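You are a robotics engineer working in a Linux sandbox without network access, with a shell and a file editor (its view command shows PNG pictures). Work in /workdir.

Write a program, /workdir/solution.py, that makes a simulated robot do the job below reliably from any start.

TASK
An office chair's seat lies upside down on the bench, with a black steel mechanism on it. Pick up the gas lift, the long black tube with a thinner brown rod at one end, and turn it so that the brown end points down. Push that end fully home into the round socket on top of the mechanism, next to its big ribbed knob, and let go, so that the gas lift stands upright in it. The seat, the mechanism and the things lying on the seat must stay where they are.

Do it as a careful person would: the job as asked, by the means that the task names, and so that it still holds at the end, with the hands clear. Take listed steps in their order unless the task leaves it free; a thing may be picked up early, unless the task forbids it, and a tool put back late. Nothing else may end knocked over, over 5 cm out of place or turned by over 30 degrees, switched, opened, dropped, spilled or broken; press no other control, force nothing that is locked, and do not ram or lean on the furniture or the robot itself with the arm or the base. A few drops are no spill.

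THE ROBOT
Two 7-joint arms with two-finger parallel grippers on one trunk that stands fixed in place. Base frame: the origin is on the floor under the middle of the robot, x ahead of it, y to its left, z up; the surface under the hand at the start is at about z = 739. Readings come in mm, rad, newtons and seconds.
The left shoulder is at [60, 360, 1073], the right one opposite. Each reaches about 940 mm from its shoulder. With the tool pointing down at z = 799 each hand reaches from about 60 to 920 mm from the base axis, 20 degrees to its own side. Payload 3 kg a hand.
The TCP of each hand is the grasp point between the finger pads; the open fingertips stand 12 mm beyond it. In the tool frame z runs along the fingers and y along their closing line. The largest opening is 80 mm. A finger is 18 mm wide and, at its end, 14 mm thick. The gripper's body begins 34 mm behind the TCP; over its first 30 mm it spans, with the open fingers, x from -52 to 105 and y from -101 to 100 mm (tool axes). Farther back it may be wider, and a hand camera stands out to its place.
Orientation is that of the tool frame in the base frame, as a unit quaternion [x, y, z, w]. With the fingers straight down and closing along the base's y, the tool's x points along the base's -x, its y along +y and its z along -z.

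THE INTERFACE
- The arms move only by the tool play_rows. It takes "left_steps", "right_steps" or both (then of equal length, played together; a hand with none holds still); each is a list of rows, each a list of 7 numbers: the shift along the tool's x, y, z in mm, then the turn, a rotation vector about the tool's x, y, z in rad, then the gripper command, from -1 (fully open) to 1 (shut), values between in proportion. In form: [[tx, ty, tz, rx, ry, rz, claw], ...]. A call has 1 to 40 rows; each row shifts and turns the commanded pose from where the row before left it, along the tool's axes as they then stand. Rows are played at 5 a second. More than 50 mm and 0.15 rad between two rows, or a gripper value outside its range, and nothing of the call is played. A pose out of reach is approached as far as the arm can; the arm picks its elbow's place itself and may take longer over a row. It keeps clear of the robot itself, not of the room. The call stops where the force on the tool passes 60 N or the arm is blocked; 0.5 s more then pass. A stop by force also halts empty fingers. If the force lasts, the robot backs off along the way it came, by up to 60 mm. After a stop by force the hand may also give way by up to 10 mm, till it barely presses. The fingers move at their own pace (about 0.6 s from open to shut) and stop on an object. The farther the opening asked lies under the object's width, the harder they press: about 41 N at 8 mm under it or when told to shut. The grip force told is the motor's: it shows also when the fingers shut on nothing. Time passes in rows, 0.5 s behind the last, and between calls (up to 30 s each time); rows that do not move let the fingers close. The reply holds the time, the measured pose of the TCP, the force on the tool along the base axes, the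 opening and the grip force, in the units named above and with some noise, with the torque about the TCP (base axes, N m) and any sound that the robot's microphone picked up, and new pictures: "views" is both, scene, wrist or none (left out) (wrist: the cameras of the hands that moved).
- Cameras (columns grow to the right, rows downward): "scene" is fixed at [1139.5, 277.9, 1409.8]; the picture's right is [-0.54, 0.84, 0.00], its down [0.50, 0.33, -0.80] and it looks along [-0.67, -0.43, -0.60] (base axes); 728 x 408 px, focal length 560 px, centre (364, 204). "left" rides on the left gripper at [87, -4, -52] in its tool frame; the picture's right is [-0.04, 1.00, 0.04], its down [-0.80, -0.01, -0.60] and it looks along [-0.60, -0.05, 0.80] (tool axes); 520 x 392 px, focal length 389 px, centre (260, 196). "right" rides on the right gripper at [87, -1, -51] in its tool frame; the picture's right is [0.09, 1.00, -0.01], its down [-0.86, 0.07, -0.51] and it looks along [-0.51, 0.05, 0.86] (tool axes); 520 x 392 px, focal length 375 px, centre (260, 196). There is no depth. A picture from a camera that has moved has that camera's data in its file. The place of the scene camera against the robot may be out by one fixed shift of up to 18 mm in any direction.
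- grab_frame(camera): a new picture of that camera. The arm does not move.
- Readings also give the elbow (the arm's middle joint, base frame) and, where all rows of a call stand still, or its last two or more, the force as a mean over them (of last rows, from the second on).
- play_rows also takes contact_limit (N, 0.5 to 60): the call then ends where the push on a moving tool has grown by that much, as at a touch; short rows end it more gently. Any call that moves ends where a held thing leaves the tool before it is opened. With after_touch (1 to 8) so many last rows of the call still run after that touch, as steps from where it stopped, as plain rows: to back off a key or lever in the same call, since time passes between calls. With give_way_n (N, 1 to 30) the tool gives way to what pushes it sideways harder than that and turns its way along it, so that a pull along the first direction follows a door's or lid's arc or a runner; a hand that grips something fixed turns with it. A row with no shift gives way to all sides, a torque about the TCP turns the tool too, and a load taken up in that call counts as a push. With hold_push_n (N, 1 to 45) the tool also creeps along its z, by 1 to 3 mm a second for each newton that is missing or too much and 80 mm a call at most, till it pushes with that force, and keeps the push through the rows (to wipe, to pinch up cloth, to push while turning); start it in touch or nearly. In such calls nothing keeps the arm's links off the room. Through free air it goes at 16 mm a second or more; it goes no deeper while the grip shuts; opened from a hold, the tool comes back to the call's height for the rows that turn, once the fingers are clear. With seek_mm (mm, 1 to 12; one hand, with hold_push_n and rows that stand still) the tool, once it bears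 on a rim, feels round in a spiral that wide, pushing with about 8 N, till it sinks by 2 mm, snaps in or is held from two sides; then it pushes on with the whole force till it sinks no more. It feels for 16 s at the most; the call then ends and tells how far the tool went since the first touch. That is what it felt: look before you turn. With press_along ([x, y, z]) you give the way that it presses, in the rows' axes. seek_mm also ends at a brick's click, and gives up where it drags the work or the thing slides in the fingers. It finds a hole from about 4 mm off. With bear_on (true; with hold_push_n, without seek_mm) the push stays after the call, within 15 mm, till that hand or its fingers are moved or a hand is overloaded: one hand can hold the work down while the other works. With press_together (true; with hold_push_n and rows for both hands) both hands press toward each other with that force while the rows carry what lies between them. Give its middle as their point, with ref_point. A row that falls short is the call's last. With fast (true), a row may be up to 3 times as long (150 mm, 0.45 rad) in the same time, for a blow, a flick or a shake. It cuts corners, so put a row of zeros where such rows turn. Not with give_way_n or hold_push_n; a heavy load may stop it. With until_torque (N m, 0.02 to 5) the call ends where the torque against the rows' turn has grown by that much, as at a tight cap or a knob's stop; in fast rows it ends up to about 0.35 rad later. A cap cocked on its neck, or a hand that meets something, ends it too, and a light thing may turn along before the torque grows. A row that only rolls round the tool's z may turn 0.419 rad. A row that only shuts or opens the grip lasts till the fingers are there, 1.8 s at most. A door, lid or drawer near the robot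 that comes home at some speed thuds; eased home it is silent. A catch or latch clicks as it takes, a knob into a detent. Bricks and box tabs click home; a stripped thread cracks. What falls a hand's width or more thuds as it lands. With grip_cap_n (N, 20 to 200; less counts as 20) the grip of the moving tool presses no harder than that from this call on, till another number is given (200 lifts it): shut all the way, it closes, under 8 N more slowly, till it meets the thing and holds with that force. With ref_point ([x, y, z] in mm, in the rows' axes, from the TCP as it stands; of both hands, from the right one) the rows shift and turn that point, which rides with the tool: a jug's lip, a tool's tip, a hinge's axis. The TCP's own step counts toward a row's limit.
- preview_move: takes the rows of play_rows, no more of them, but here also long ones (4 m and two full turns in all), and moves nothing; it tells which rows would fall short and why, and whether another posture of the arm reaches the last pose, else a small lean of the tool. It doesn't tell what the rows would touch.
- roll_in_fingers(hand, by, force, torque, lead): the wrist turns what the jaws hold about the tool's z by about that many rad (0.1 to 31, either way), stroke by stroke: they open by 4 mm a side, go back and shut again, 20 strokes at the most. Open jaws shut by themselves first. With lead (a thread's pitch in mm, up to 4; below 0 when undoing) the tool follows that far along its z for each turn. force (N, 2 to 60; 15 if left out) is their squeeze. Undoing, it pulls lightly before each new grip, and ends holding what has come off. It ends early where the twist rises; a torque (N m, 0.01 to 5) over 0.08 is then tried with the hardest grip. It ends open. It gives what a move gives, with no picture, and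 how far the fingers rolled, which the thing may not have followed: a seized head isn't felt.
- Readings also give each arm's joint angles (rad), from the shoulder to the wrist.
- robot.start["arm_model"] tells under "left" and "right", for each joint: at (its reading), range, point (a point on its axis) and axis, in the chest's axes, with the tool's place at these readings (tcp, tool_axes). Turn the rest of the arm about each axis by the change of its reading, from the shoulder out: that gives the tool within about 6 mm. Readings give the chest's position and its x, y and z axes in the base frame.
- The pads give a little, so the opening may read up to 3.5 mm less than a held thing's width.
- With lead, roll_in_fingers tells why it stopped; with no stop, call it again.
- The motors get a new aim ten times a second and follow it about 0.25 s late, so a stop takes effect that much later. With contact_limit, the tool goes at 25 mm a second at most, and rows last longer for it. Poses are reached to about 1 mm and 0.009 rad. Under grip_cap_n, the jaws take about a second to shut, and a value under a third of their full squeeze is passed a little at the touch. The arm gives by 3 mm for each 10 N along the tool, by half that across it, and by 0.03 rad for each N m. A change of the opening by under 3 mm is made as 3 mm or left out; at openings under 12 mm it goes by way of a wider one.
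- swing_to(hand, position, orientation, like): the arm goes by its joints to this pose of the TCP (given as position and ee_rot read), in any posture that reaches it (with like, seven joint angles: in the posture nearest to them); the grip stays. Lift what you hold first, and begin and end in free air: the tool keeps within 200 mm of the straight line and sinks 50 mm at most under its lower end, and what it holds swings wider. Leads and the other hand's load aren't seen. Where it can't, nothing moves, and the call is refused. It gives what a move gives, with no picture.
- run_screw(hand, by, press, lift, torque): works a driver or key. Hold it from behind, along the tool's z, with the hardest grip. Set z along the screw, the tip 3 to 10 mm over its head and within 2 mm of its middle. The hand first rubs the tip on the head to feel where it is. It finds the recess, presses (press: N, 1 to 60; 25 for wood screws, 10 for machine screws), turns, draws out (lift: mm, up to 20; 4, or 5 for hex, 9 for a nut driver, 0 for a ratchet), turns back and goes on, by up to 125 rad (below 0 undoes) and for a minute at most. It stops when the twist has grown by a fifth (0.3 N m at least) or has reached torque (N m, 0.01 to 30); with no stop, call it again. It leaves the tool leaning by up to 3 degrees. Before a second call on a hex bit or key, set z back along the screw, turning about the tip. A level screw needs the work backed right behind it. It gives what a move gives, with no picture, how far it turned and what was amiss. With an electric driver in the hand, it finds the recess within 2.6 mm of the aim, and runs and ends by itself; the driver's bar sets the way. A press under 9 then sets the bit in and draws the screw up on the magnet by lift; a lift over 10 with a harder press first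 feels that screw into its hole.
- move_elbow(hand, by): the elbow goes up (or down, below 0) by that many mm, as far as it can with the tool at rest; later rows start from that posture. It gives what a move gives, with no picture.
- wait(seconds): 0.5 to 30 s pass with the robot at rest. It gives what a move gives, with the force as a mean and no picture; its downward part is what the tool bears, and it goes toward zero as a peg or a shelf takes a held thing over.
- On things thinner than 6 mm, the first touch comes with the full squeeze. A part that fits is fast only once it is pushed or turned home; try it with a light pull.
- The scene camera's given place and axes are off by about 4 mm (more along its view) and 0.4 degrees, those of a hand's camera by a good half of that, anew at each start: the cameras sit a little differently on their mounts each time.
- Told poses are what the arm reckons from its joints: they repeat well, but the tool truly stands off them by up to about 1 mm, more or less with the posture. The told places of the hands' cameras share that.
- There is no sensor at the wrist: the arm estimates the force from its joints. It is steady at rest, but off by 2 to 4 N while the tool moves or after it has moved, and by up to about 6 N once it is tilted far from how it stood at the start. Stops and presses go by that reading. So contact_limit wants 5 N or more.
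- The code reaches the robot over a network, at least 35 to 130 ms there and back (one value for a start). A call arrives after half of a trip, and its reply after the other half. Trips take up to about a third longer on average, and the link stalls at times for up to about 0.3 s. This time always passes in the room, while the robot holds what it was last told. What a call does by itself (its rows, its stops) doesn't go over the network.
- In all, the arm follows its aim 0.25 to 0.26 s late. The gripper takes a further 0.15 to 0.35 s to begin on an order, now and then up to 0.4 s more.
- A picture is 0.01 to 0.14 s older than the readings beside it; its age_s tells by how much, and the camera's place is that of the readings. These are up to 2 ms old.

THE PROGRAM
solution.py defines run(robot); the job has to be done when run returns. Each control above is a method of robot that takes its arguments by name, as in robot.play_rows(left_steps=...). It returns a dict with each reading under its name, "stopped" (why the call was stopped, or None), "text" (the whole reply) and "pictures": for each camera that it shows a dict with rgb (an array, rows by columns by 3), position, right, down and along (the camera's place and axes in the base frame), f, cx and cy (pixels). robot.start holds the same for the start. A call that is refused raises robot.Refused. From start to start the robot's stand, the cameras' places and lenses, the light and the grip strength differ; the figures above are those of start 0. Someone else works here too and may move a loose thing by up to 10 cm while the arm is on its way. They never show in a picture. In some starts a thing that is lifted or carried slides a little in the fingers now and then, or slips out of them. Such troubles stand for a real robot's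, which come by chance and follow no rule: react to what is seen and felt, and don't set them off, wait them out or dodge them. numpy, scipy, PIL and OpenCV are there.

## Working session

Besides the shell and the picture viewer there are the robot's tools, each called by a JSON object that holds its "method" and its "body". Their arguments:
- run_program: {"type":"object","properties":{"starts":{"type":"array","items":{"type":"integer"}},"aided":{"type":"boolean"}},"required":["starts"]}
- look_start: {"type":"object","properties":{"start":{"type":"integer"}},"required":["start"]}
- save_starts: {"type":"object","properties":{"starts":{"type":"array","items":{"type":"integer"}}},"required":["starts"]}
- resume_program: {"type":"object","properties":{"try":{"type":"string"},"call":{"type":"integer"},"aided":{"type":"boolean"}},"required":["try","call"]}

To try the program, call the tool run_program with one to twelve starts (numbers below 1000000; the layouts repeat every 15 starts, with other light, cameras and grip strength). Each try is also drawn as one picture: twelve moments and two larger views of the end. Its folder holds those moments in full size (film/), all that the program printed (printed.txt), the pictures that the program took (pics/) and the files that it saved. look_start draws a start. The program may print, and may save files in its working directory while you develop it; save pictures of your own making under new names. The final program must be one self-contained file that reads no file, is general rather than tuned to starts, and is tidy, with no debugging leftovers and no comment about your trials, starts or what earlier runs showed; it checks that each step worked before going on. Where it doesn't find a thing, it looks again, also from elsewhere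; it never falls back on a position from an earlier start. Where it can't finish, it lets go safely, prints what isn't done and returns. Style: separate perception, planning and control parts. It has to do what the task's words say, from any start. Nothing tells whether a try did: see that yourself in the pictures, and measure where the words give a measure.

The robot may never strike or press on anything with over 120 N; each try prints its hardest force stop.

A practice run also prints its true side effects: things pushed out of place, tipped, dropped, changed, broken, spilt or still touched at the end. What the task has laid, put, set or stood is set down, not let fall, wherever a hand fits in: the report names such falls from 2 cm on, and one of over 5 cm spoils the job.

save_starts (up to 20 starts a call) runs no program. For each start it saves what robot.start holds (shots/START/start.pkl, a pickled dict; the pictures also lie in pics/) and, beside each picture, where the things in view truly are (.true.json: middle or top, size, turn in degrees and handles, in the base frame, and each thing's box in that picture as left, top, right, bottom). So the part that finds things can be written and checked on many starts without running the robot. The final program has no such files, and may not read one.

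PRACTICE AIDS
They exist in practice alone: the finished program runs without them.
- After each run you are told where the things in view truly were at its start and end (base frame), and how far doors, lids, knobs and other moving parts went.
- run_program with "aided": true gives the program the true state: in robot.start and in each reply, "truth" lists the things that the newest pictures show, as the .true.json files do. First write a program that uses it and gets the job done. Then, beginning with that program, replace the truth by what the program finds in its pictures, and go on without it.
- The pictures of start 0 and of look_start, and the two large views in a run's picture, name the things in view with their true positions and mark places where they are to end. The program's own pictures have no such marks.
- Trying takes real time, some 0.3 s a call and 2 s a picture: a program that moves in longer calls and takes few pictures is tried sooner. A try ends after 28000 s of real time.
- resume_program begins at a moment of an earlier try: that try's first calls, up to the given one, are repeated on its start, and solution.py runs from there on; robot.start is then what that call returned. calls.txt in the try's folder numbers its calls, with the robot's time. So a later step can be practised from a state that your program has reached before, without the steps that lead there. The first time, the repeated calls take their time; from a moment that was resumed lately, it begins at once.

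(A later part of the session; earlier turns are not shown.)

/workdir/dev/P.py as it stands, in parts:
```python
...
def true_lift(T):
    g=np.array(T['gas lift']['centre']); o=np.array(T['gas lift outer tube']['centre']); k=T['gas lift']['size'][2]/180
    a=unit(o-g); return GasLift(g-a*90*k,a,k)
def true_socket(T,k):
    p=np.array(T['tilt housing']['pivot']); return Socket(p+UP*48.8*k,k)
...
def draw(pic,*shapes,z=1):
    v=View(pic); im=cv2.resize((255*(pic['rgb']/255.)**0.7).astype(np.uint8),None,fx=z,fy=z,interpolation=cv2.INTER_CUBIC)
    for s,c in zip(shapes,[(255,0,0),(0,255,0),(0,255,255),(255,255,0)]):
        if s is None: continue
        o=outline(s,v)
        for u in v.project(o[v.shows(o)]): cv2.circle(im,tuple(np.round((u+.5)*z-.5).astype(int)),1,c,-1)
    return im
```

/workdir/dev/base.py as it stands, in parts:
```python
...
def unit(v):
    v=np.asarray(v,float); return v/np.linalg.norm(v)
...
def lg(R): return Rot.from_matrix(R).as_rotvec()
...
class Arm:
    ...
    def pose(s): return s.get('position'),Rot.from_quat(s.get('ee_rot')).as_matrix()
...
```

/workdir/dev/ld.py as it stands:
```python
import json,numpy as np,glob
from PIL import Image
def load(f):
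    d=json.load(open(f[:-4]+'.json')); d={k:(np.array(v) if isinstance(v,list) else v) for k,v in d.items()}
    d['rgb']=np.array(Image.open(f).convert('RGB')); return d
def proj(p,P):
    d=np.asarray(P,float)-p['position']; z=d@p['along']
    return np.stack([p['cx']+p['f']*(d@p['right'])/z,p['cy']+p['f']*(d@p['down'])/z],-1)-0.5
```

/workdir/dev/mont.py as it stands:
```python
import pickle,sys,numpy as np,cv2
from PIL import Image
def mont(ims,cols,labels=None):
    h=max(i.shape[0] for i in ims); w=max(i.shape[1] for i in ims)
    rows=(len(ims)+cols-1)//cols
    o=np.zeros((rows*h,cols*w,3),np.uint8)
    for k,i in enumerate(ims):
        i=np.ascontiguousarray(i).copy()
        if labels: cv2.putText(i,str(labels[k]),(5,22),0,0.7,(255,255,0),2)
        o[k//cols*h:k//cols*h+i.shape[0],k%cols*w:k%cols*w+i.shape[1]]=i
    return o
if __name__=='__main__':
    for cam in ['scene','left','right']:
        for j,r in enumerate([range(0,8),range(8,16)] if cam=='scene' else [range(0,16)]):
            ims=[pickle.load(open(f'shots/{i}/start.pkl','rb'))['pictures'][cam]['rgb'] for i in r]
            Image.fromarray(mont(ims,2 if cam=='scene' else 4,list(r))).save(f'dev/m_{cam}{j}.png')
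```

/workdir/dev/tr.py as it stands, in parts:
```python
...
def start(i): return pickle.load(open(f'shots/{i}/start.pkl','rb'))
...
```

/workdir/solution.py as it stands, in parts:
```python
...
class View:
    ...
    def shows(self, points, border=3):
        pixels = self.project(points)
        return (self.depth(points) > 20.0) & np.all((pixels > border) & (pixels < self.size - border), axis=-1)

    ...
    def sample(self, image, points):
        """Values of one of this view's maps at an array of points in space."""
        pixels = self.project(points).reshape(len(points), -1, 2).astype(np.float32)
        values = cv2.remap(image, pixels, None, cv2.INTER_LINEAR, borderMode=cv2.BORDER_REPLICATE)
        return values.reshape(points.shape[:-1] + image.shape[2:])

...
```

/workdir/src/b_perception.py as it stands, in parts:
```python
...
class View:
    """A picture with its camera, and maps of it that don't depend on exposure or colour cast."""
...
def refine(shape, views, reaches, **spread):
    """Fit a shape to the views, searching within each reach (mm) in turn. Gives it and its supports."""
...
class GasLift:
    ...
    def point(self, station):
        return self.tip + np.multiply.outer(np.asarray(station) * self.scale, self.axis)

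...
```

```bash
cd /workdir && ls src runs | head -40; grep -v '  look' runs/011_start0/log.txt | cut -c1-200 | tail -n +8; echo; grep '>>' runs/011_start1/log.txt runs/011_start4/log.txt | cut -c20-220
```

```text
runs:
005_start0
005_start1
006_start0
007_start1
008_start0
009_start1
010_start10
010_start12
010_start26
010_start3
010_start4
010_start6
010_start7
010_start8
011_start0
011_start1
011_start4

src:
a_head.py
b_perception.py
c_planning.py
d_control.py
e_job.py
19 t 13.2 survey play_ l  [ 415.3  347.1 1242.6] F [ 1.1  0.9 -0.5] w 80.0 q [ 0.24 -0.72 -0.16  2.3  -0.07  1.43 -0.53]   
    >> find_gas_lift lift [ 771.58 -288.27  746.53] ax [ 1.06  0.1  57.29] k 1.016 err tip [-5.42  1.73  7.03] s260 [-0.54  2.18 -4.83] k 0.957
    >> find_socket sock [783.03  64.58 899.4 ] k 0.992 err [ 0.03 -1.42  0.62] k 0.935
23 t 17.2 pick_up play_ l  [ 429.9  359.8 1253.3] F [0.  0.5 0.5] w 80.0 q [ 0.07 -0.58 -0.05  2.16 -0.03  1.56  0.03]   
24 t 22.1 pick_up play_ r  [ 640.6 -474.5 1182.7] F [-2.9 -0.4  0.8] w 80.0 q [-0.02  0.07 -0.53  2.11  1.64  1.52  0.98]   
25 t 23.3 take<pick_up play_ r  [ 640.6 -474.5 1182.5] F [-2.9 -0.3  0.6] w 80.0 q [-0.02  0.07 -0.53  2.11  1.64  1.52  0.98]   
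26 t 24.7 take<pick_up play_ r  [ 659.1 -450.2 1070.2] F [-1.6 -0.4  2.1] w 80.0 q [-0.03  0.27 -0.48  2.14  1.75  1.55  0.78]   
    >> follow_gas_lift lift [ 775.01 -290.19  747.28] ax [ 0.78  0.25 57.29] k 1.019 err tip [-1.99 -0.19  7.78] s260 [ 1.62  0.99 -3.08] k 0.961
28 t 26.0 take<pick_up play_ r  [ 707.7 -386.3 1070.6] F [-2.7  0.3  0.7] w 80.0 q [ 0.04  0.33 -0.39  2.06  1.86  1.44  0.79]   
    >> follow_gas_lift lift [ 775.78 -291.15  747.03] ax [ 0.59  0.28 57.3 ] k 1.021 err tip [-1.22 -1.15  7.53] s260 [ 1.52  0.13 -2.95] k 0.962
30 t 27.3 take<pick_up play_ r  [ 740.6 -343.  1070.8] F [-1.  -1.1  0.5] w 80.0 q [ 0.12  0.37 -0.38  1.99  1.94  1.37  0.8 ]   
    >> follow_gas_lift lift [ 775.81 -291.61  746.83] ax [ 0.42  0.23 57.3 ] k 1.022 err tip [-1.19 -1.61  7.33] s260 [ 0.78 -0.53 -2.83] k 0.963
32 t 30.6 take<pick_up play_ r {'contact_limit': 8.0} [ 776.4 -291.  1070. ] F [-0.8 -1.   2.2] w 80.0 q [ 0.17  0.44 -0.32  1.88  2.01  1.27  0.82]   
33 t 32.4 take<pick_up play_ r  [ 776.4 -290.8 1070.3] F [-1.3 -1.   2. ] w 52.2 q [ 0.17  0.44 -0.32  1.88  2.01  1.27  0.81]   
34 t 34.1 pick_up play_ r  [ 777.2 -311.9 1104.7] F [-1.8  0.4 -9.2] w 52.2 q [ 0.15  0.4  -0.34  1.86  1.96  1.28  0.88]   
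35 t 36.5 pick_up play_ r  [ 775.7 -310.3 1302.8] F [-2.6 -0.6 -8.8] w 52.2 q [ 0.17  0.19 -0.33  1.69  1.77  1.13  1.24]   
37 t 40.3 bring_to_socket play_ r  [ 782.3   63.7 1301.7] F [-1.8 -1.4 -7.4] w 52.2 q [ 0.47  0.62 -0.14  1.09  1.72  1.03  1.43]   
39 t 42.7 bring_to_socket play_ l  [ 660.8  206.3 1127.4] F [0.3 3.3 0.6] w 80.0 q [ 0.27  0.04 -0.05  1.97  0.18  0.86 -0.65]   
41 t 45.3 observe<line_up play_ l  [ 812.8  250.4 1129. ] F [0.  0.5 0.8] w 80.0 q [ 0.05  0.8   0.02  0.76  0.31  1.57 -1.58]   
    >> locate_together sock [783.11  66.19 898.11] k 1.041 err [ 0.11  0.19 -0.67] k 0.981 | lift [781.06  63.39 969.07] ax [-0.42  1.32 57.28] k 1.027 err tip [-1.94 -0.61 -2.43] s260 [ -3.9    5.55 
43 t 46.8 line_up<lower_into_socket play_ r  [ 786.9   59.  1259.1] F [-1.8 -2.  -7.8] w 52.2 q [ 0.44  0.63 -0.11  1.16  1.77  1.05  1.33]   
44 t 47.7 line_up<lower_into_socket play_ r  [ 787.3   58.6 1258.8] F [-2.8 -1.2 -7. ] w 52.2 q [ 0.44  0.63 -0.11  1.16  1.78  1.04  1.32]   
45 t 48.7 line_up<lower_into_socket play_ r  [ 787.    57.8 1258.8] F [-2.9 -1.5 -7.8] w 52.2 q [ 0.43  0.63 -0.11  1.16  1.77  1.06  1.33]   
46 t 49.7 line_up<lower_into_socket play_ r  [ 786.8   59.1 1259. ] F [-3.4 -0.9 -8.3] w 52.2 q [ 0.44  0.63 -0.11  1.16  1.77  1.04  1.33]   
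48 t 52.2 observe<line_up play_ l  [ 660.2  206.3 1127.2] F [ 1.4  1.  -0.1] w 80.0 q [ 0.26  0.03 -0.04  1.97  0.19  0.86 -0.65]   
    >> locate_together sock [783.22  65.64 898.11] k 1.062 err [ 0.22 -0.36 -0.67] k 1.001 | lift [781.25  65.67 927.53] ax [ 0.6  -1.05 57.29] k 1.031 err tip [-2.76 -0.31 -0.99] s260 [-2.83  0.5  -8
50 t 53.5 line_up<lower_into_socket play_ r  [ 785.5   64.9 1258.2] F [-2.8 -1.9 -7.7] w 52.2 q [ 0.45  0.64 -0.11  1.15  1.75  1.04  1.34]   
51 t 54.4 line_up<lower_into_socket play_ r  [ 786.    65.2 1257.2] F [-2.9 -1.4 -7.4] w 52.2 q [ 0.45  0.64 -0.11  1.15  1.75  1.04  1.34]   
52 t 55.5 line_up<lower_into_socket play_ r  [ 785.3   65.2 1258. ] F [-2.8 -0.8 -8.5] w 52.2 q [ 0.45  0.63 -0.11  1.15  1.75  1.03  1.34]   
53 t 56.7 line_up<lower_into_socket play_ r  [ 785.5   65.4 1257.9] F [-2.9 -2.  -9. ] w 52.2 q [ 0.48  0.64 -0.17  1.15  1.79  1.06  1.33]   
55 t 59.1 observe<line_up play_ l  [ 813.3  250.2 1127.2] F [0.  1.5 0.4] w 80.0 q [ 0.07  0.8  -0.02  0.75  0.34  1.57 -1.59]   
    >> locate_together sock [783.08  65.36 897.82] k 1.067 err [ 0.08 -0.64 -0.96] k 1.006 | lift [784.42  67.53 924.34] ax [-0.38  0.18 57.3 ] k 1.034 err tip [-1.58  0.04 -2.16] s260 [-3.37  2.29 -9
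57 t 60.4 line_up<lower_into_socket play_ r  [ 786.6   62.1 1258.3] F [-2.8 -2.3 -8.7] w 52.2 q [ 0.48  0.63 -0.17  1.15  1.79  1.05  1.35]   
58 t 61.4 line_up<lower_into_socket play_ r  [ 786.7   61.7 1258.6] F [-1.5 -0.8 -8.5] w 52.2 q [ 0.47  0.64 -0.16  1.15  1.79  1.06  1.34]   
59 t 62.4 line_up<lower_into_socket play_ r  [ 786.5   62.7 1259.3] F [-3.6 -1.1 -8.6] w 52.2 q [ 0.48  0.64 -0.16  1.15  1.79  1.05  1.34]   
60 t 63.3 line_up<lower_into_socket play_ r  [ 786.2   61.2 1258.6] F [-3.5 -1.7 -7.4] w 52.2 q [ 0.48  0.63 -0.16  1.16  1.79  1.06  1.34]   
62 t 65.8 observe<line_up play_ l  [ 660.1  206.6 1127.7] F [0.8 1.9 1. ] w 80.0 q [ 0.3   0.03 -0.08  1.97  0.2   0.86 -0.67]   
    >> locate_together sock [783.02  65.17 897.74] k 1.072 err [ 0.02 -0.83 -1.04] k 1.010 | lift [783.26  64.45 926.03] ax [ 0.12 -0.04 57.3 ] k 1.038 err tip [-2.24 -0.05 -1.47] s260 [-3.14  1.2  -7
64 t 67.2 line_up<lower_into_socket play_ r  [ 785.8   62.7 1257.9] F [-1.9 -2.  -8.6] w 52.2 q [ 0.48  0.63 -0.16  1.16  1.79  1.05  1.33]   
65 t 68.1 line_up<lower_into_socket play_ r  [ 785.8   62.5 1258. ] F [-1.8 -2.2 -8.6] w 52.2 q [ 0.48  0.63 -0.16  1.16  1.79  1.05  1.33]   
66 t 69.1 line_up<lower_into_socket play_ r  [ 785.6   61.7 1257.3] F [-2.  -1.6 -8.6] w 52.2 q [ 0.47  0.64 -0.16  1.15  1.78  1.06  1.34]   
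67 t 70.1 line_up<lower_into_socket play_ r  [ 785.1   62.6 1258.3] F [-2.3 -1.8 -8.2] w 52.2 q [ 0.48  0.63 -0.16  1.16  1.79  1.05  1.32]   
68 t 72.3 lower_into_socket play_ r {'contact_limit': 8.0} [ 784.9   62.6 1229.7] F [-2.3 -1.5 -4. ] w 52.2 q [ 0.46  0.64 -0.14  1.21  1.81  1.06  1.26]  stopped in row 8 (right hand): the force on t
69 t 73.7 lower_into_socket play_ r  [ 785.7   62.9 1257.4] F [-3.7 -1.4 -8.9] w 52.2 q [ 0.47  0.63 -0.14  1.16  1.78  1.05  1.33]   
71 t 76.3 observe<line_up play_ l  [ 812.5  249.4 1128.2] F [-0.7  1.2  0.1] w 80.0 q [ 0.07  0.79 -0.01  0.77  0.33  1.56 -1.59]   
    >> locate_together sock [783.1   65.52 897.89] k 1.084 err [ 0.1  -0.48 -0.89] k 1.022 | lift [784.8   64.71 925.32] ax [-0.18  0.3  57.3 ] k 1.040 err tip [-2.2   0.71 -1.18] s260 [-3.04  2.12 -6
73 t 77.6 line_up<lower_into_socket play_ r  [ 785.1   62.2 1258.6] F [-1.9 -0.5 -8.5] w 52.2 q [ 0.46  0.63 -0.14  1.16  1.78  1.05  1.33]   
74 t 78.6 line_up<lower_into_socket play_ r  [ 784.6   61.7 1257.8] F [-2.5 -0.2 -8.6] w 52.2 q [ 0.46  0.62 -0.14  1.17  1.78  1.05  1.33]   
75 t 79.5 line_up<lower_into_socket play_ r  [ 785.    61.8 1258.6] F [-1.6 -0.4 -8.2] w 52.2 q [ 0.46  0.63 -0.14  1.16  1.78  1.06  1.33]   
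76 t 80.5 line_up<lower_into_socket play_ r  [ 785.5   62.  1257.1] F [-1.3 -0.4 -8.1] w 52.2 q [ 0.46  0.63 -0.14  1.16  1.78  1.06  1.32]   
77 t 82.7 lower_into_socket play_ r {'contact_limit': 8.0} [ 786.    61.8 1229.8] F [-2.  -1.  -2.6] w 52.2 q [ 0.45  0.64 -0.12  1.2   1.8   1.06  1.26]  stopped in row 8 (right hand): the force on t
78 t 84.1 lower_into_socket play_ r  [ 784.7   61.7 1256. ] F [-3.1 -2.4 -8.6] w 52.2 q [ 0.45  0.62 -0.12  1.17  1.77  1.04  1.32]   
80 t 86.6 observe<line_up play_ l  [ 659.8  206.7 1127.8] F [0.  1.5 0.7] w 80.0 q [ 0.28  0.03 -0.07  1.97  0.2   0.86 -0.66]   
    >> locate_together sock [783.03  65.1  897.47] k 1.088 err [ 0.03 -0.9  -1.31] k 1.025 | lift [782.4   67.58 927.79] ax [ 0.27 -1.18 57.29] k 1.045 err tip [-3.6   1.59  2.29] s260 [-2.34 -1.15 -1
82 t 87.9 line_up<lower_into_socket play_ r  [ 784.2   66.  1253.8] F [-2.3 -2.1 -8.3] w 52.2 q [ 0.46  0.63 -0.13  1.16  1.76  1.03  1.33]   
83 t 88.8 line_up<lower_into_socket play_ r  [ 784.1   67.2 1254.2] F [-2.6 -1.6 -8.6] w 52.2 q [ 0.46  0.64 -0.13  1.15  1.75  1.04  1.33]   
84 t 89.8 line_up<lower_into_socket play_ r  [ 784.1   66.6 1254.2] F [-2.8 -1.9 -8.1] w 52.2 q [ 0.46  0.63 -0.12  1.16  1.75  1.03  1.32]   
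85 t 90.8 line_up<lower_into_socket play_ r  [ 784.    66.  1254.8] F [-2.9 -1.9 -8.9] w 52.2 q [ 0.46  0.63 -0.12  1.16  1.76  1.03  1.32]   
87 t 93.4 observe<line_up play_ l  [ 812.8  250.1 1127.2] F [-1.7  1.6  0.1] w 80.0 q [ 0.06  0.79  0.    0.78  0.32  1.55 -1.58]   
    >> locate_together sock [783.04  64.8  897.07] k 1.084 err [ 0.04 -1.2  -1.72] k 1.021 | lift [783.5   66.4  925.46] ax [ 0.07 -0.81 57.29] k 1.052 err tip [-2.99  2.39  1.96] s260 [-1.21 -4.32 -0
89 t 94.7 line_up<lower_into_socket play_ r  [ 783.3   69.3 1254.2] F [-2.7 -1.6 -8.4] w 52.2 q [ 0.46  0.64 -0.13  1.15  1.74  1.03  1.34]   
90 t 95.8 line_up<lower_into_socket play_ r  [ 783.7   69.3 1254.3] F [-3.8 -1.9 -8.5] w 52.2 q [ 0.46  0.64 -0.13  1.15  1.74  1.03  1.33]   
91 t 96.8 line_up<lower_into_socket play_ r  [ 782.8   69.8 1254.4] F [-3.1 -2.5 -8.5] w 52.2 q [ 0.46  0.63 -0.12  1.15  1.74  1.03  1.33]   
92 t 97.8 line_up<lower_into_socket play_ r  [ 784.2   69.5 1254. ] F [-2.5 -0.6 -7.7] w 52.2 q [ 0.46  0.63 -0.12  1.15  1.75  1.02  1.33]   
93 t 101.2 lower_into_socket play_ r {'contact_limit': 8.0} [ 783.6   69.3 1197.9] F [-2.4 -1.6 -2.8] w 52.2 q [ 0.44  0.66 -0.09  1.23  1.79  1.03  1.21]  stopped in row 13 (right hand): the force on
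94 t 103.8 push_home play_ r {'hold_push_n': 30.0} [ 782.1   68.5 1197.7] F [-4.8 -2.1 20.7] w 52.2 q [ 0.44  0.65 -0.08  1.24  1.8   1.03  1.19]   
95 t 106.5 push_home play_ r {'hold_push_n': 45.0} [ 783.8   67.4 1195.9] F [ 6.4 -1.  35.5] w 52.2 q [ 0.43  0.66 -0.07  1.24  1.81  1.04  1.18] snap  
96 t 109.1 push_home play_ r {'hold_push_n': 8.0} [ 784.2   67.5 1195.9] F [-4.4 -5.4 -0.7] w 52.0 q [ 0.43  0.65 -0.07  1.24  1.79  1.03  1.2 ]   
97 t 111.1 let_go play_ r  [ 784.1   67.4 1195.8] F [-3.3 -1.9  1.4] w 80.0 q [ 0.43  0.65 -0.07  1.24  1.79  1.03  1.2 ]   
98 t 113.3 let_go play_ r  [ 771.1   10.4 1197.2] F [-1.9  0.   0.9] w 80.0 q [ 0.36  0.53 -0.08  1.42  1.79  1.11  1.14]   
99 t 114.6 let_go play_ r  [ 753.5  -77.9 1199. ] F [-2.6 -1.   0.8] w 80.0 q [ 0.25  0.4  -0.11  1.61  1.75  1.25  1.11]   
101 t 117.1 observe<let_go play_ l  [ 660.1  207.3 1128. ] F [0.9 1.3 0.6] w 80.0 q [ 0.27  0.04 -0.05  1.97  0.19  0.86 -0.66]   
    >> find_socket None
!! TROUBLE the socket is not to be seen

.txt:    >> find_gas_lift lift [810.29 -98.65 703.05] ax [-56.97  -6.06  -0.97] k 0.943 err tip [-3.3   0.89  3.05] s260 [ 2.96 -0.63 -1.11] k 0.976
.txt:    >> find_socket sock [785.07 203.22 822.  ] k 0.855 err [2.07 1.22 0.82] k 0.885
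.txt:    >> follow_gas_lift None
.txt:    >> find_gas_lift lift [ 908.3  -105.15  668.2 ] ax [-57.25  -2.01  -1.4 ] k 0.896 err tip [-3.19  3.36  3.2 ] s260 [ 5.15 -0.5  -2.5 ] k 0.966
.txt:    >> find_socket sock [856.5  196.82 783.46] k 0.861 err [1.5  2.82 3.19] k 0.928
.txt:    >> follow_gas_lift None
```

```bash
cd /workdir && cat >> dev/P.py <<'EOF'
def rec(d):
    pics,R=pickle.load(open(d+'/rec.pkl','rb'))
    def un(x):
        if isinstance(x,tuple):
            if x[0]=='view':
                v=View(pics[x[1]][0]); v.n=x[1]; v.pic=pics[x[1]][0]; T=v.T=pics[x[1]][1]
                try: v.L=true_lift(T); v.S=true_socket(T,v.L.scale)
                except KeyError: v.L=v.S=None
                return v
            return {'lift':GasLift,'socket':Socket}[x[0]](*x[1:])
        if isinstance(x,list): return [un(y) for y in x]
        return x
    return [(n,un(a),un(r)) for n,a,r in R]
def save(ims,cols,nm=None): Image.fromarray(mont(ims,cols,nm)).save('dev/o.png')
EOF
cat > dev/v4.py <<'EOF'
from P import *
R=rec('runs/011_start0'); ims=[]
lt=[r for r in R if r[0]=='locate_together']
for n,a,r in (lt[0],lt[1],lt[-1]):
    for v in a[2]: ims.append(draw(v.pic,*(r or a[:2])))
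for n,a,r in R+rec('runs/011_start1')+rec('runs/011_start4'):
    if n=='follow_gas_lift':
        ims.append(draw(a[1].pic,a[0],r)); f,s=refine(a[0],[a[1]],(16,8),turn=.05,rescale=.005); print(s,f.point(258)-a[0].point(258))
save(ims,3)
EOF
python dev/v4.py
```

```text
[0.93] [ 0.4  -3.57  5.58]
[0.86] [-0.96 -2.33  0.03]
[0.78] [-0.2  0.2  0. ]
[0.84] [ 24.09  14.77 -53.11]
[0.87] [ 26.19  12.95 -55.  ]
```

View /workdir/dev/o.png

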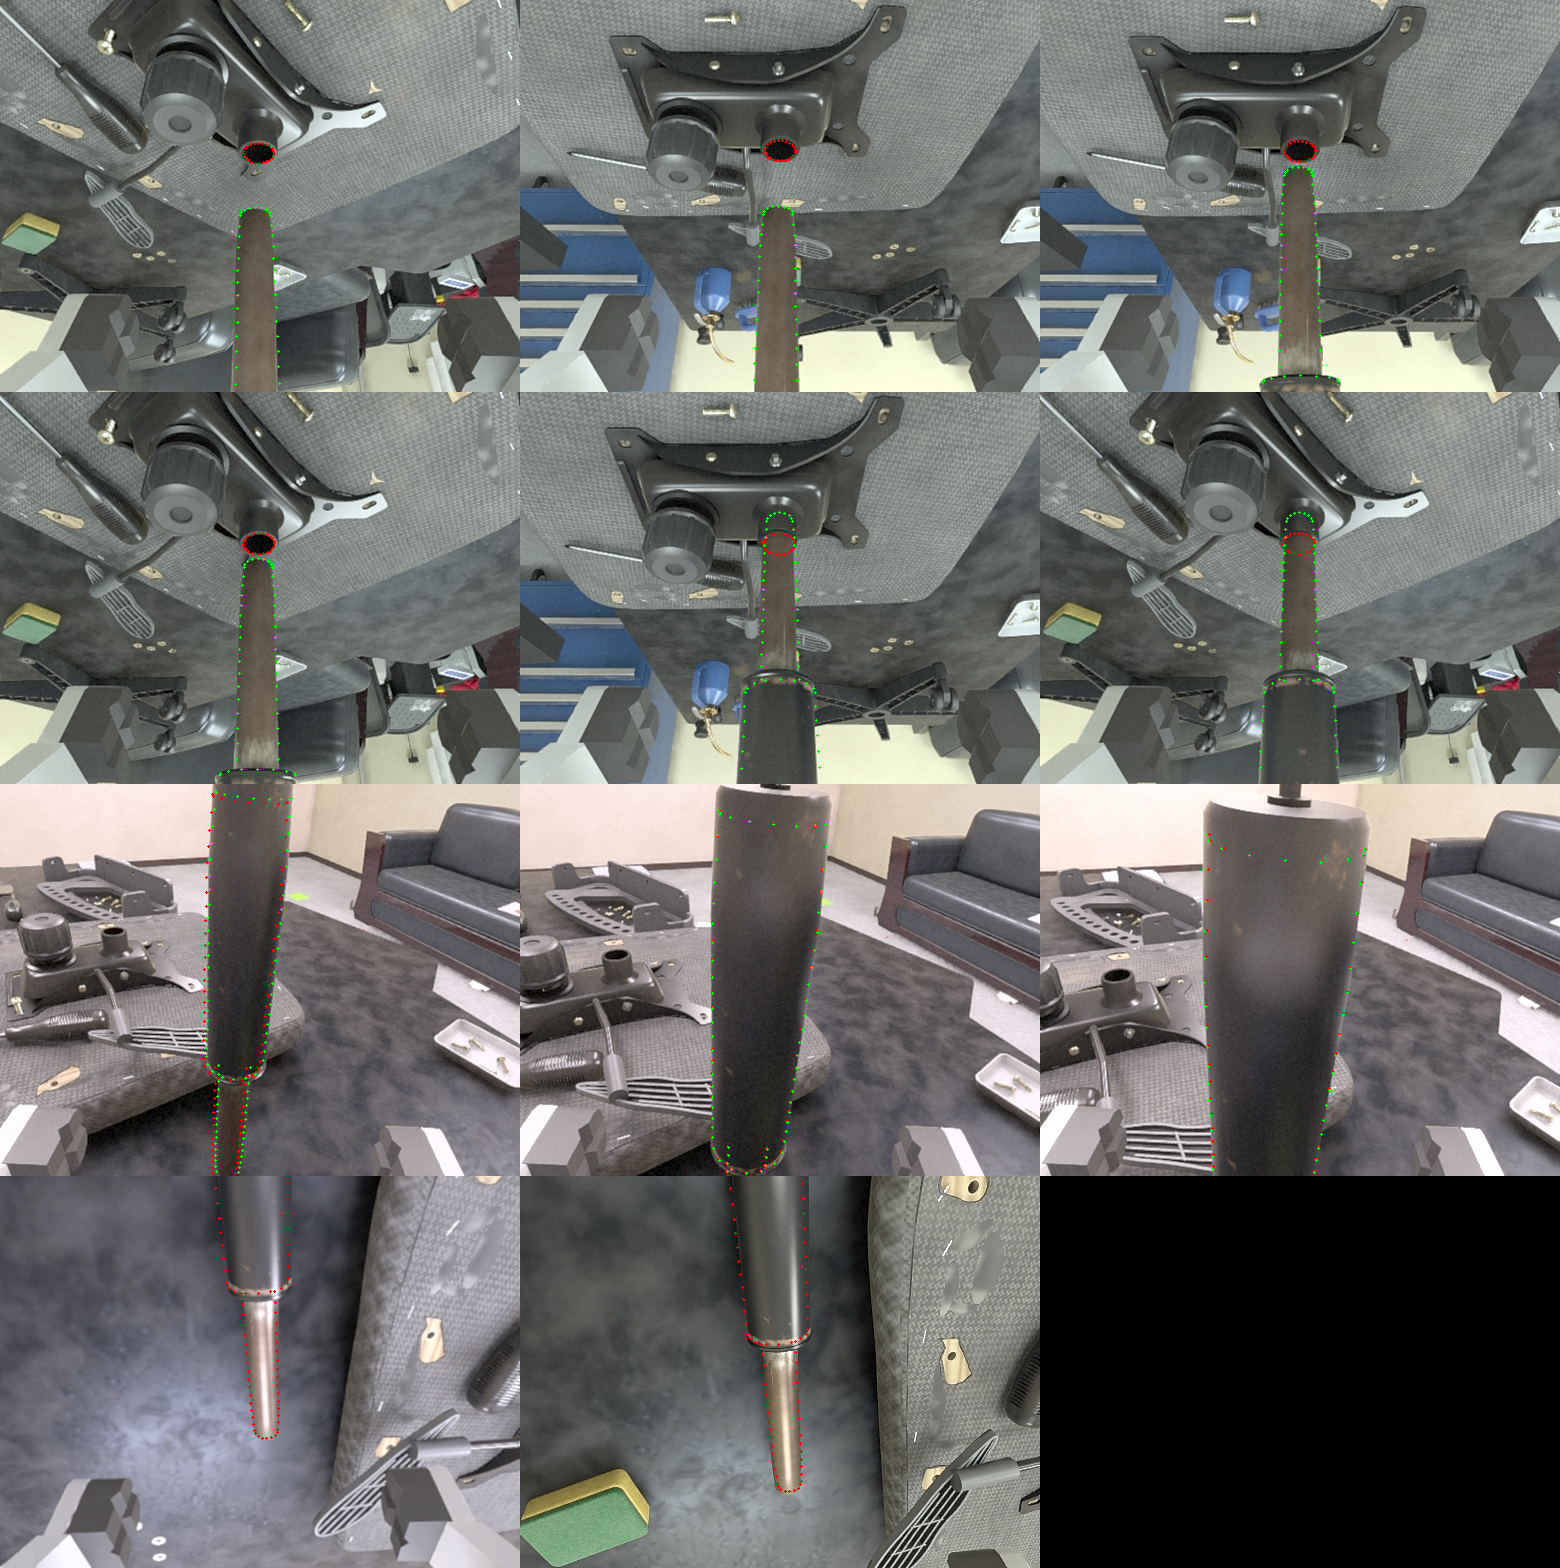

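```bash
cd /workdir && sed -n 40,50p runs/011_start0/calls.txt | cut -c1-150; cat > dev/e5.py <<'EOF'
np.set_printoptions(precision=2,suppress=True,linewidth=250)
def run(robot):
    st={k:v for k,v in robot.start.items() if k!='pictures'}
    R=Arm(robot,'right',st); R.claw=1.
    p0,G0=R.pose(); t0=p0-G0[:,0]*330
    def rep(tag,r,dz=0):
        st.update(r); p,G=R.pose(); print(tag,p-p0,lg(G@G0.T)*1000,'tip',(p-G[:,0]*330-t0)[:2],np.array(r['right_joint angles'])*1000)
    print(st['right_ee_rot'],st['right_position'])
    Z=[[0,0,0,0,0,0,1]]
    for i in range(4): rep('wait',robot.wait(seconds=0.5))
    for i in range(4): rep('still',robot.play_rows(right_steps=Z*2))
    for i in range(3): rep('other',robot.play_rows(left_steps=[[1,0,0,0,0,0,-1]]))
    for i in range(6): rep('y+.3',robot.play_rows(right_steps=[[0,.3,0,0,0,0,1]]+Z))
    for i in range(3): rep('wait',robot.wait(seconds=0.5))
    for i in range(4):
        rep('dn',robot.play_rows(right_steps=[[-4,0,0,0,0,0,1]]*4,contact_limit=8))
        rep('up',robot.play_rows(right_steps=[[4,0,0,0,0,0,1]]*4))
EOF
cat dev/base.py dev/e5.py > solution.py
cat > dev/v5.py <<'EOF'
from P import *
def strip(v,L,s0,s1):
    img=(255*(v.pic['rgb']/255.)**0.6).astype(np.float32)
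    side=unit(np.cross(L.axis,L.tip-v.eye))
    st=np.arange(s0,s1,0.3); pts=L.point(st)[:,None]+np.outer(np.arange(-36,36,0.3)*L.scale,side)
    im=(v.sample(img,pts)*v.shows(pts)[...,None]).astype(np.uint8)
    for s in (0,162,170): im[int((s-s0)/.3),::6]=(255,0,0)
    for x in (-25,-14,14,25): im[::12,int((x+36)/.3)]=(0,255,0)
    return im
ims=[]
for d in ('1','4'):
    for n,a,r in rec('runs/011_start'+d):
        if n=='follow_gas_lift': ims.append(strip(a[1],a[1].L,-15,260))
R=rec('runs/011_start0')
for n,a,r in R:
    if n=='find_gas_lift': ims+= [strip(v,v.L,-15,260) for v in a[0][:2]]
n,a,r=[x for x in R if x[0]=='locate_together'][1]
ims+=[strip(v,r[1],-15,260) for v in a[2]]
save(ims,6)
EOF
python dev/v5.py
```

```text
40 42.7 s grab_frame
41 45.3 s play_rows
42 45.4 s grab_frame
43 46.8 s play_rows
44 47.7 s play_rows
45 48.7 s play_rows
46 49.7 s play_rows
47 49.8 s grab_frame
48 52.2 s play_rows
49 52.2 s grab_frame
50 53.5 s play_rows
```

{"method": "resume_program", "body": {"try": "runs/011_start0", "call": 46}}

```text
start 0: the program ran to its end; ended at 81 s after 29 calls; force stops 0; side effects: gas tube is still touched; picture: runs/012_start0/film.png
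truly, at the start (base frame, mm): tilt housing middle [739.0, 71.0, 852.0], turned to -0.0 degrees (shut 0.0, open 10.0); gas lift outer tube middle [777.0, -290.0, 1028.0], slid to -0.0 (shut 0.0, open 106.0); tilt tension knob middle [693.0, 76.0, 908.0], turned to 0.0 degrees (shut 0.0, open 720.0); seat height lever middle [755.0, -154.0, 867.0], turned to -0.0 degrees (shut 0.0, open 9.0); gas lift middle [777.0, -290.0, 835.0], turned -98.0 degrees; machine screw middle [634.0, 29.0, 830.0], turned -97.0 degrees; long cross-head screwdriver middle [616.0, -30.0, 832.0], turned -21.0 degrees; machine screw middle [744.0, 160.0, 824.0], turned 73.0 degrees; oil can middle [551.0, -596.0, 838.0], turned 106.0 degrees; chair tilt mechanism middle [760.0, 68.0, 840.0], turned -97.0 degrees; chair seat middle [754.0, 68.0, 785.0], turned -97.0 degrees; sponge middle [730.0, -544.0, 757.0]
truly, at the end (base frame, mm): tilt housing middle [739.0, 71.0, 852.0], turned to -0.0 degrees (shut 0.0, open 10.0); gas lift outer tube middle [789.0, 60.0, 1216.0], slid to -0.0 (shut 0.0, open 106.0); gas lift middle [787.0, 63.0, 1023.0], turned -73.0 degrees; tilt tension knob middle [693.0, 76.0, 908.0], turned to 0.0 degrees (shut 0.0, open 720.0); machine screw middle [744.0, 160.0, 824.0], turned 73.0 degrees; chair tilt mechanism middle [760.0, 68.0, 840.0], turned -97.0 degrees; chair seat middle [754.0, 68.0, 785.0], turned -97.0 degrees; machine screw middle [634.0, 29.0, 830.0], turned -97.0 degrees; long cross-head screwdriver middle [616.0, -30.0, 832.0], turned -21.0 degrees; seat height lever middle [755.0, -154.0, 867.0], turned to -0.0 degrees (shut 0.0, open 9.0)
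truly, parts that move: tilt housing turns from 0 (shut) to 10 (open) degrees: -0 at the start, -0 to -0 on the way, -0 at the end; gas lift outer tube slides from 0 (shut) to 106 (open) mm: -0 at the start, -0 to -0 on the way, -0 at the end; tilt tension knob turns from 0 (shut) to 720 (open) degrees: 0 at the start, 0 to 0 on the way, 0 at the end; seat height lever turns from 0 (shut) to 9 (open) degrees: -0 at the start, -0 to -0 on the way, -0 at the end
0.  0. ] [1.1  0.88 1.09] tip [0.11 0.36] [ 438.  628. -108. 1159. 1770. 1042. 1337.]
wait [0.4 0.  0. ] [0. 0. 0.] tip [0.4 0. ] [ 438.  628. -108. 1159. 1770. 1042. 1337.]
wait [0.4 0.  0. ] [0. 0. 0.] tip [0.4 0. ] [ 438.  628. -108. 1159. 1770. 1042. 1337.]
still [0.4 0.  0. ] [1.1  0.88 1.09] tip [0.11 0.36] [ 438.  628. -108. 1159. 1770. 1042. 1337.]
still [0.4 0.  0. ] [0. 0. 0.] tip [0.4 0. ] [ 438.  628. -108. 1159. 1770. 1042. 1337.]
still [0.4 0.  0. ] [0. 0. 0.] tip [0.4 0. ] [ 438.  628. -108. 1159. 1770. 1042. 1337.]
still [0.4 0.  0. ] [0. 0. 0.] tip [0.4 0. ] [ 438.  628. -108. 1159. 1770. 1042. 1337.]
other [0.5 0.  0. ] [0.22 1.98 2.  ] tip [-0.16  0.06] [ 438.  628. -108. 1159. 1770. 1042. 1337.]
other [0.4 0.  0. ] [0.22 1.98 2.  ] tip [-0.26  0.06] [ 438.  628. -108. 1159. 1770. 1042. 1337.]
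other [0.3 0.  0.1] [0. 0. 0.] tip [0.3 0. ] [ 438.  628. -108. 1159. 1770. 1042. 1337.]
y+.3 [0.4 0.  0. ] [0. 0. 0.] tip [0.4 0. ] [ 438.  628. -108. 1159. 1770. 1042. 1337.]
y+.3 [0.6 0.1 0.1] [0. 0. 0.] tip [0.6 0.1] [ 438.  630. -108. 1155. 1768. 1042. 1339.]
y+.3 [1.  0.1 0.1] [0.22 1.98 2.  ] tip [0.34 0.16] [ 438.  632. -108. 1154. 1768. 1042. 1339.]
y+.3 [1.  0.1 0.2] [0.22 1.98 2.  ] tip [0.34 0.16] [ 438.  632. -108. 1154. 1768. 1042. 1339.]
y+.3 [1.5 0.1 0.5] [0. 0. 0.] tip [1.5 0.1] [ 438.  634. -108. 1150. 1768. 1042. 1340.]
y+.3 [2.  0.1 0.4] [0. 0. 0.] tip [2.  0.1] [ 438.  635. -108. 1148. 1768. 1042. 1342.]
wait [1.9 0.1 0.4] [0.22 1.98 2.  ] tip [1.24 0.16] [ 438.  635. -108. 1148. 1768. 1042. 1342.]
wait [1.9 0.1 0.4] [0.22 1.98 2.  ] tip [1.24 0.16] [ 438.  635. -108. 1148. 1768. 1042. 1342.]
wait [1.9 0.1 0.4] [0.22 1.98 2.  ] tip [1.24 0.16] [ 438.  635. -108. 1148. 1768. 1042. 1342.]
dn [  1.2   0.  -15.4] [0. 0. 0.] tip [1.2 0. ] [ 461.  639. -147. 1178. 1805. 1059. 1307.]
up [ 2.  -0.5 -0.1] [0. 0. 0.] tip [ 2.  -0.5] [ 461.  635. -148. 1152. 1789. 1054. 1342.]
dn [  1.8   0.5 -15.9] [0. 0. 0.] tip [1.8 0.5] [ 456.  642. -138. 1173. 1801. 1058. 1309.]
up [ 2.5 -0.6 -0.3] [0. 0. 0.] tip [ 2.5 -0.6] [ 456.  637. -140. 1148. 1784. 1052. 1342.]
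dn [  1.7  -0.1 -16.1] [0.22 1.98 2.  ] tip [ 1.04 -0.04] [ 450.  639. -131. 1176. 1796. 1056. 1307.]
up [1.8 0.7 0.2] [0. 0. 0.] tip [1.8 0.7] [ 452.  637. -133. 1147. 1780. 1049. 1342.]
dn [  2.   -0.3 -16.1] [0.22 1.98 2.  ] tip [ 1.34 -0.24] [ 445.  639. -122. 1176. 1794. 1052. 1306.]
up [ 1.9 -0.3 -0.7] [0.22 1.98 2.  ] tip [ 1.24 -0.24] [ 447.  635. -124. 1150. 1777. 1047. 1340.]
```

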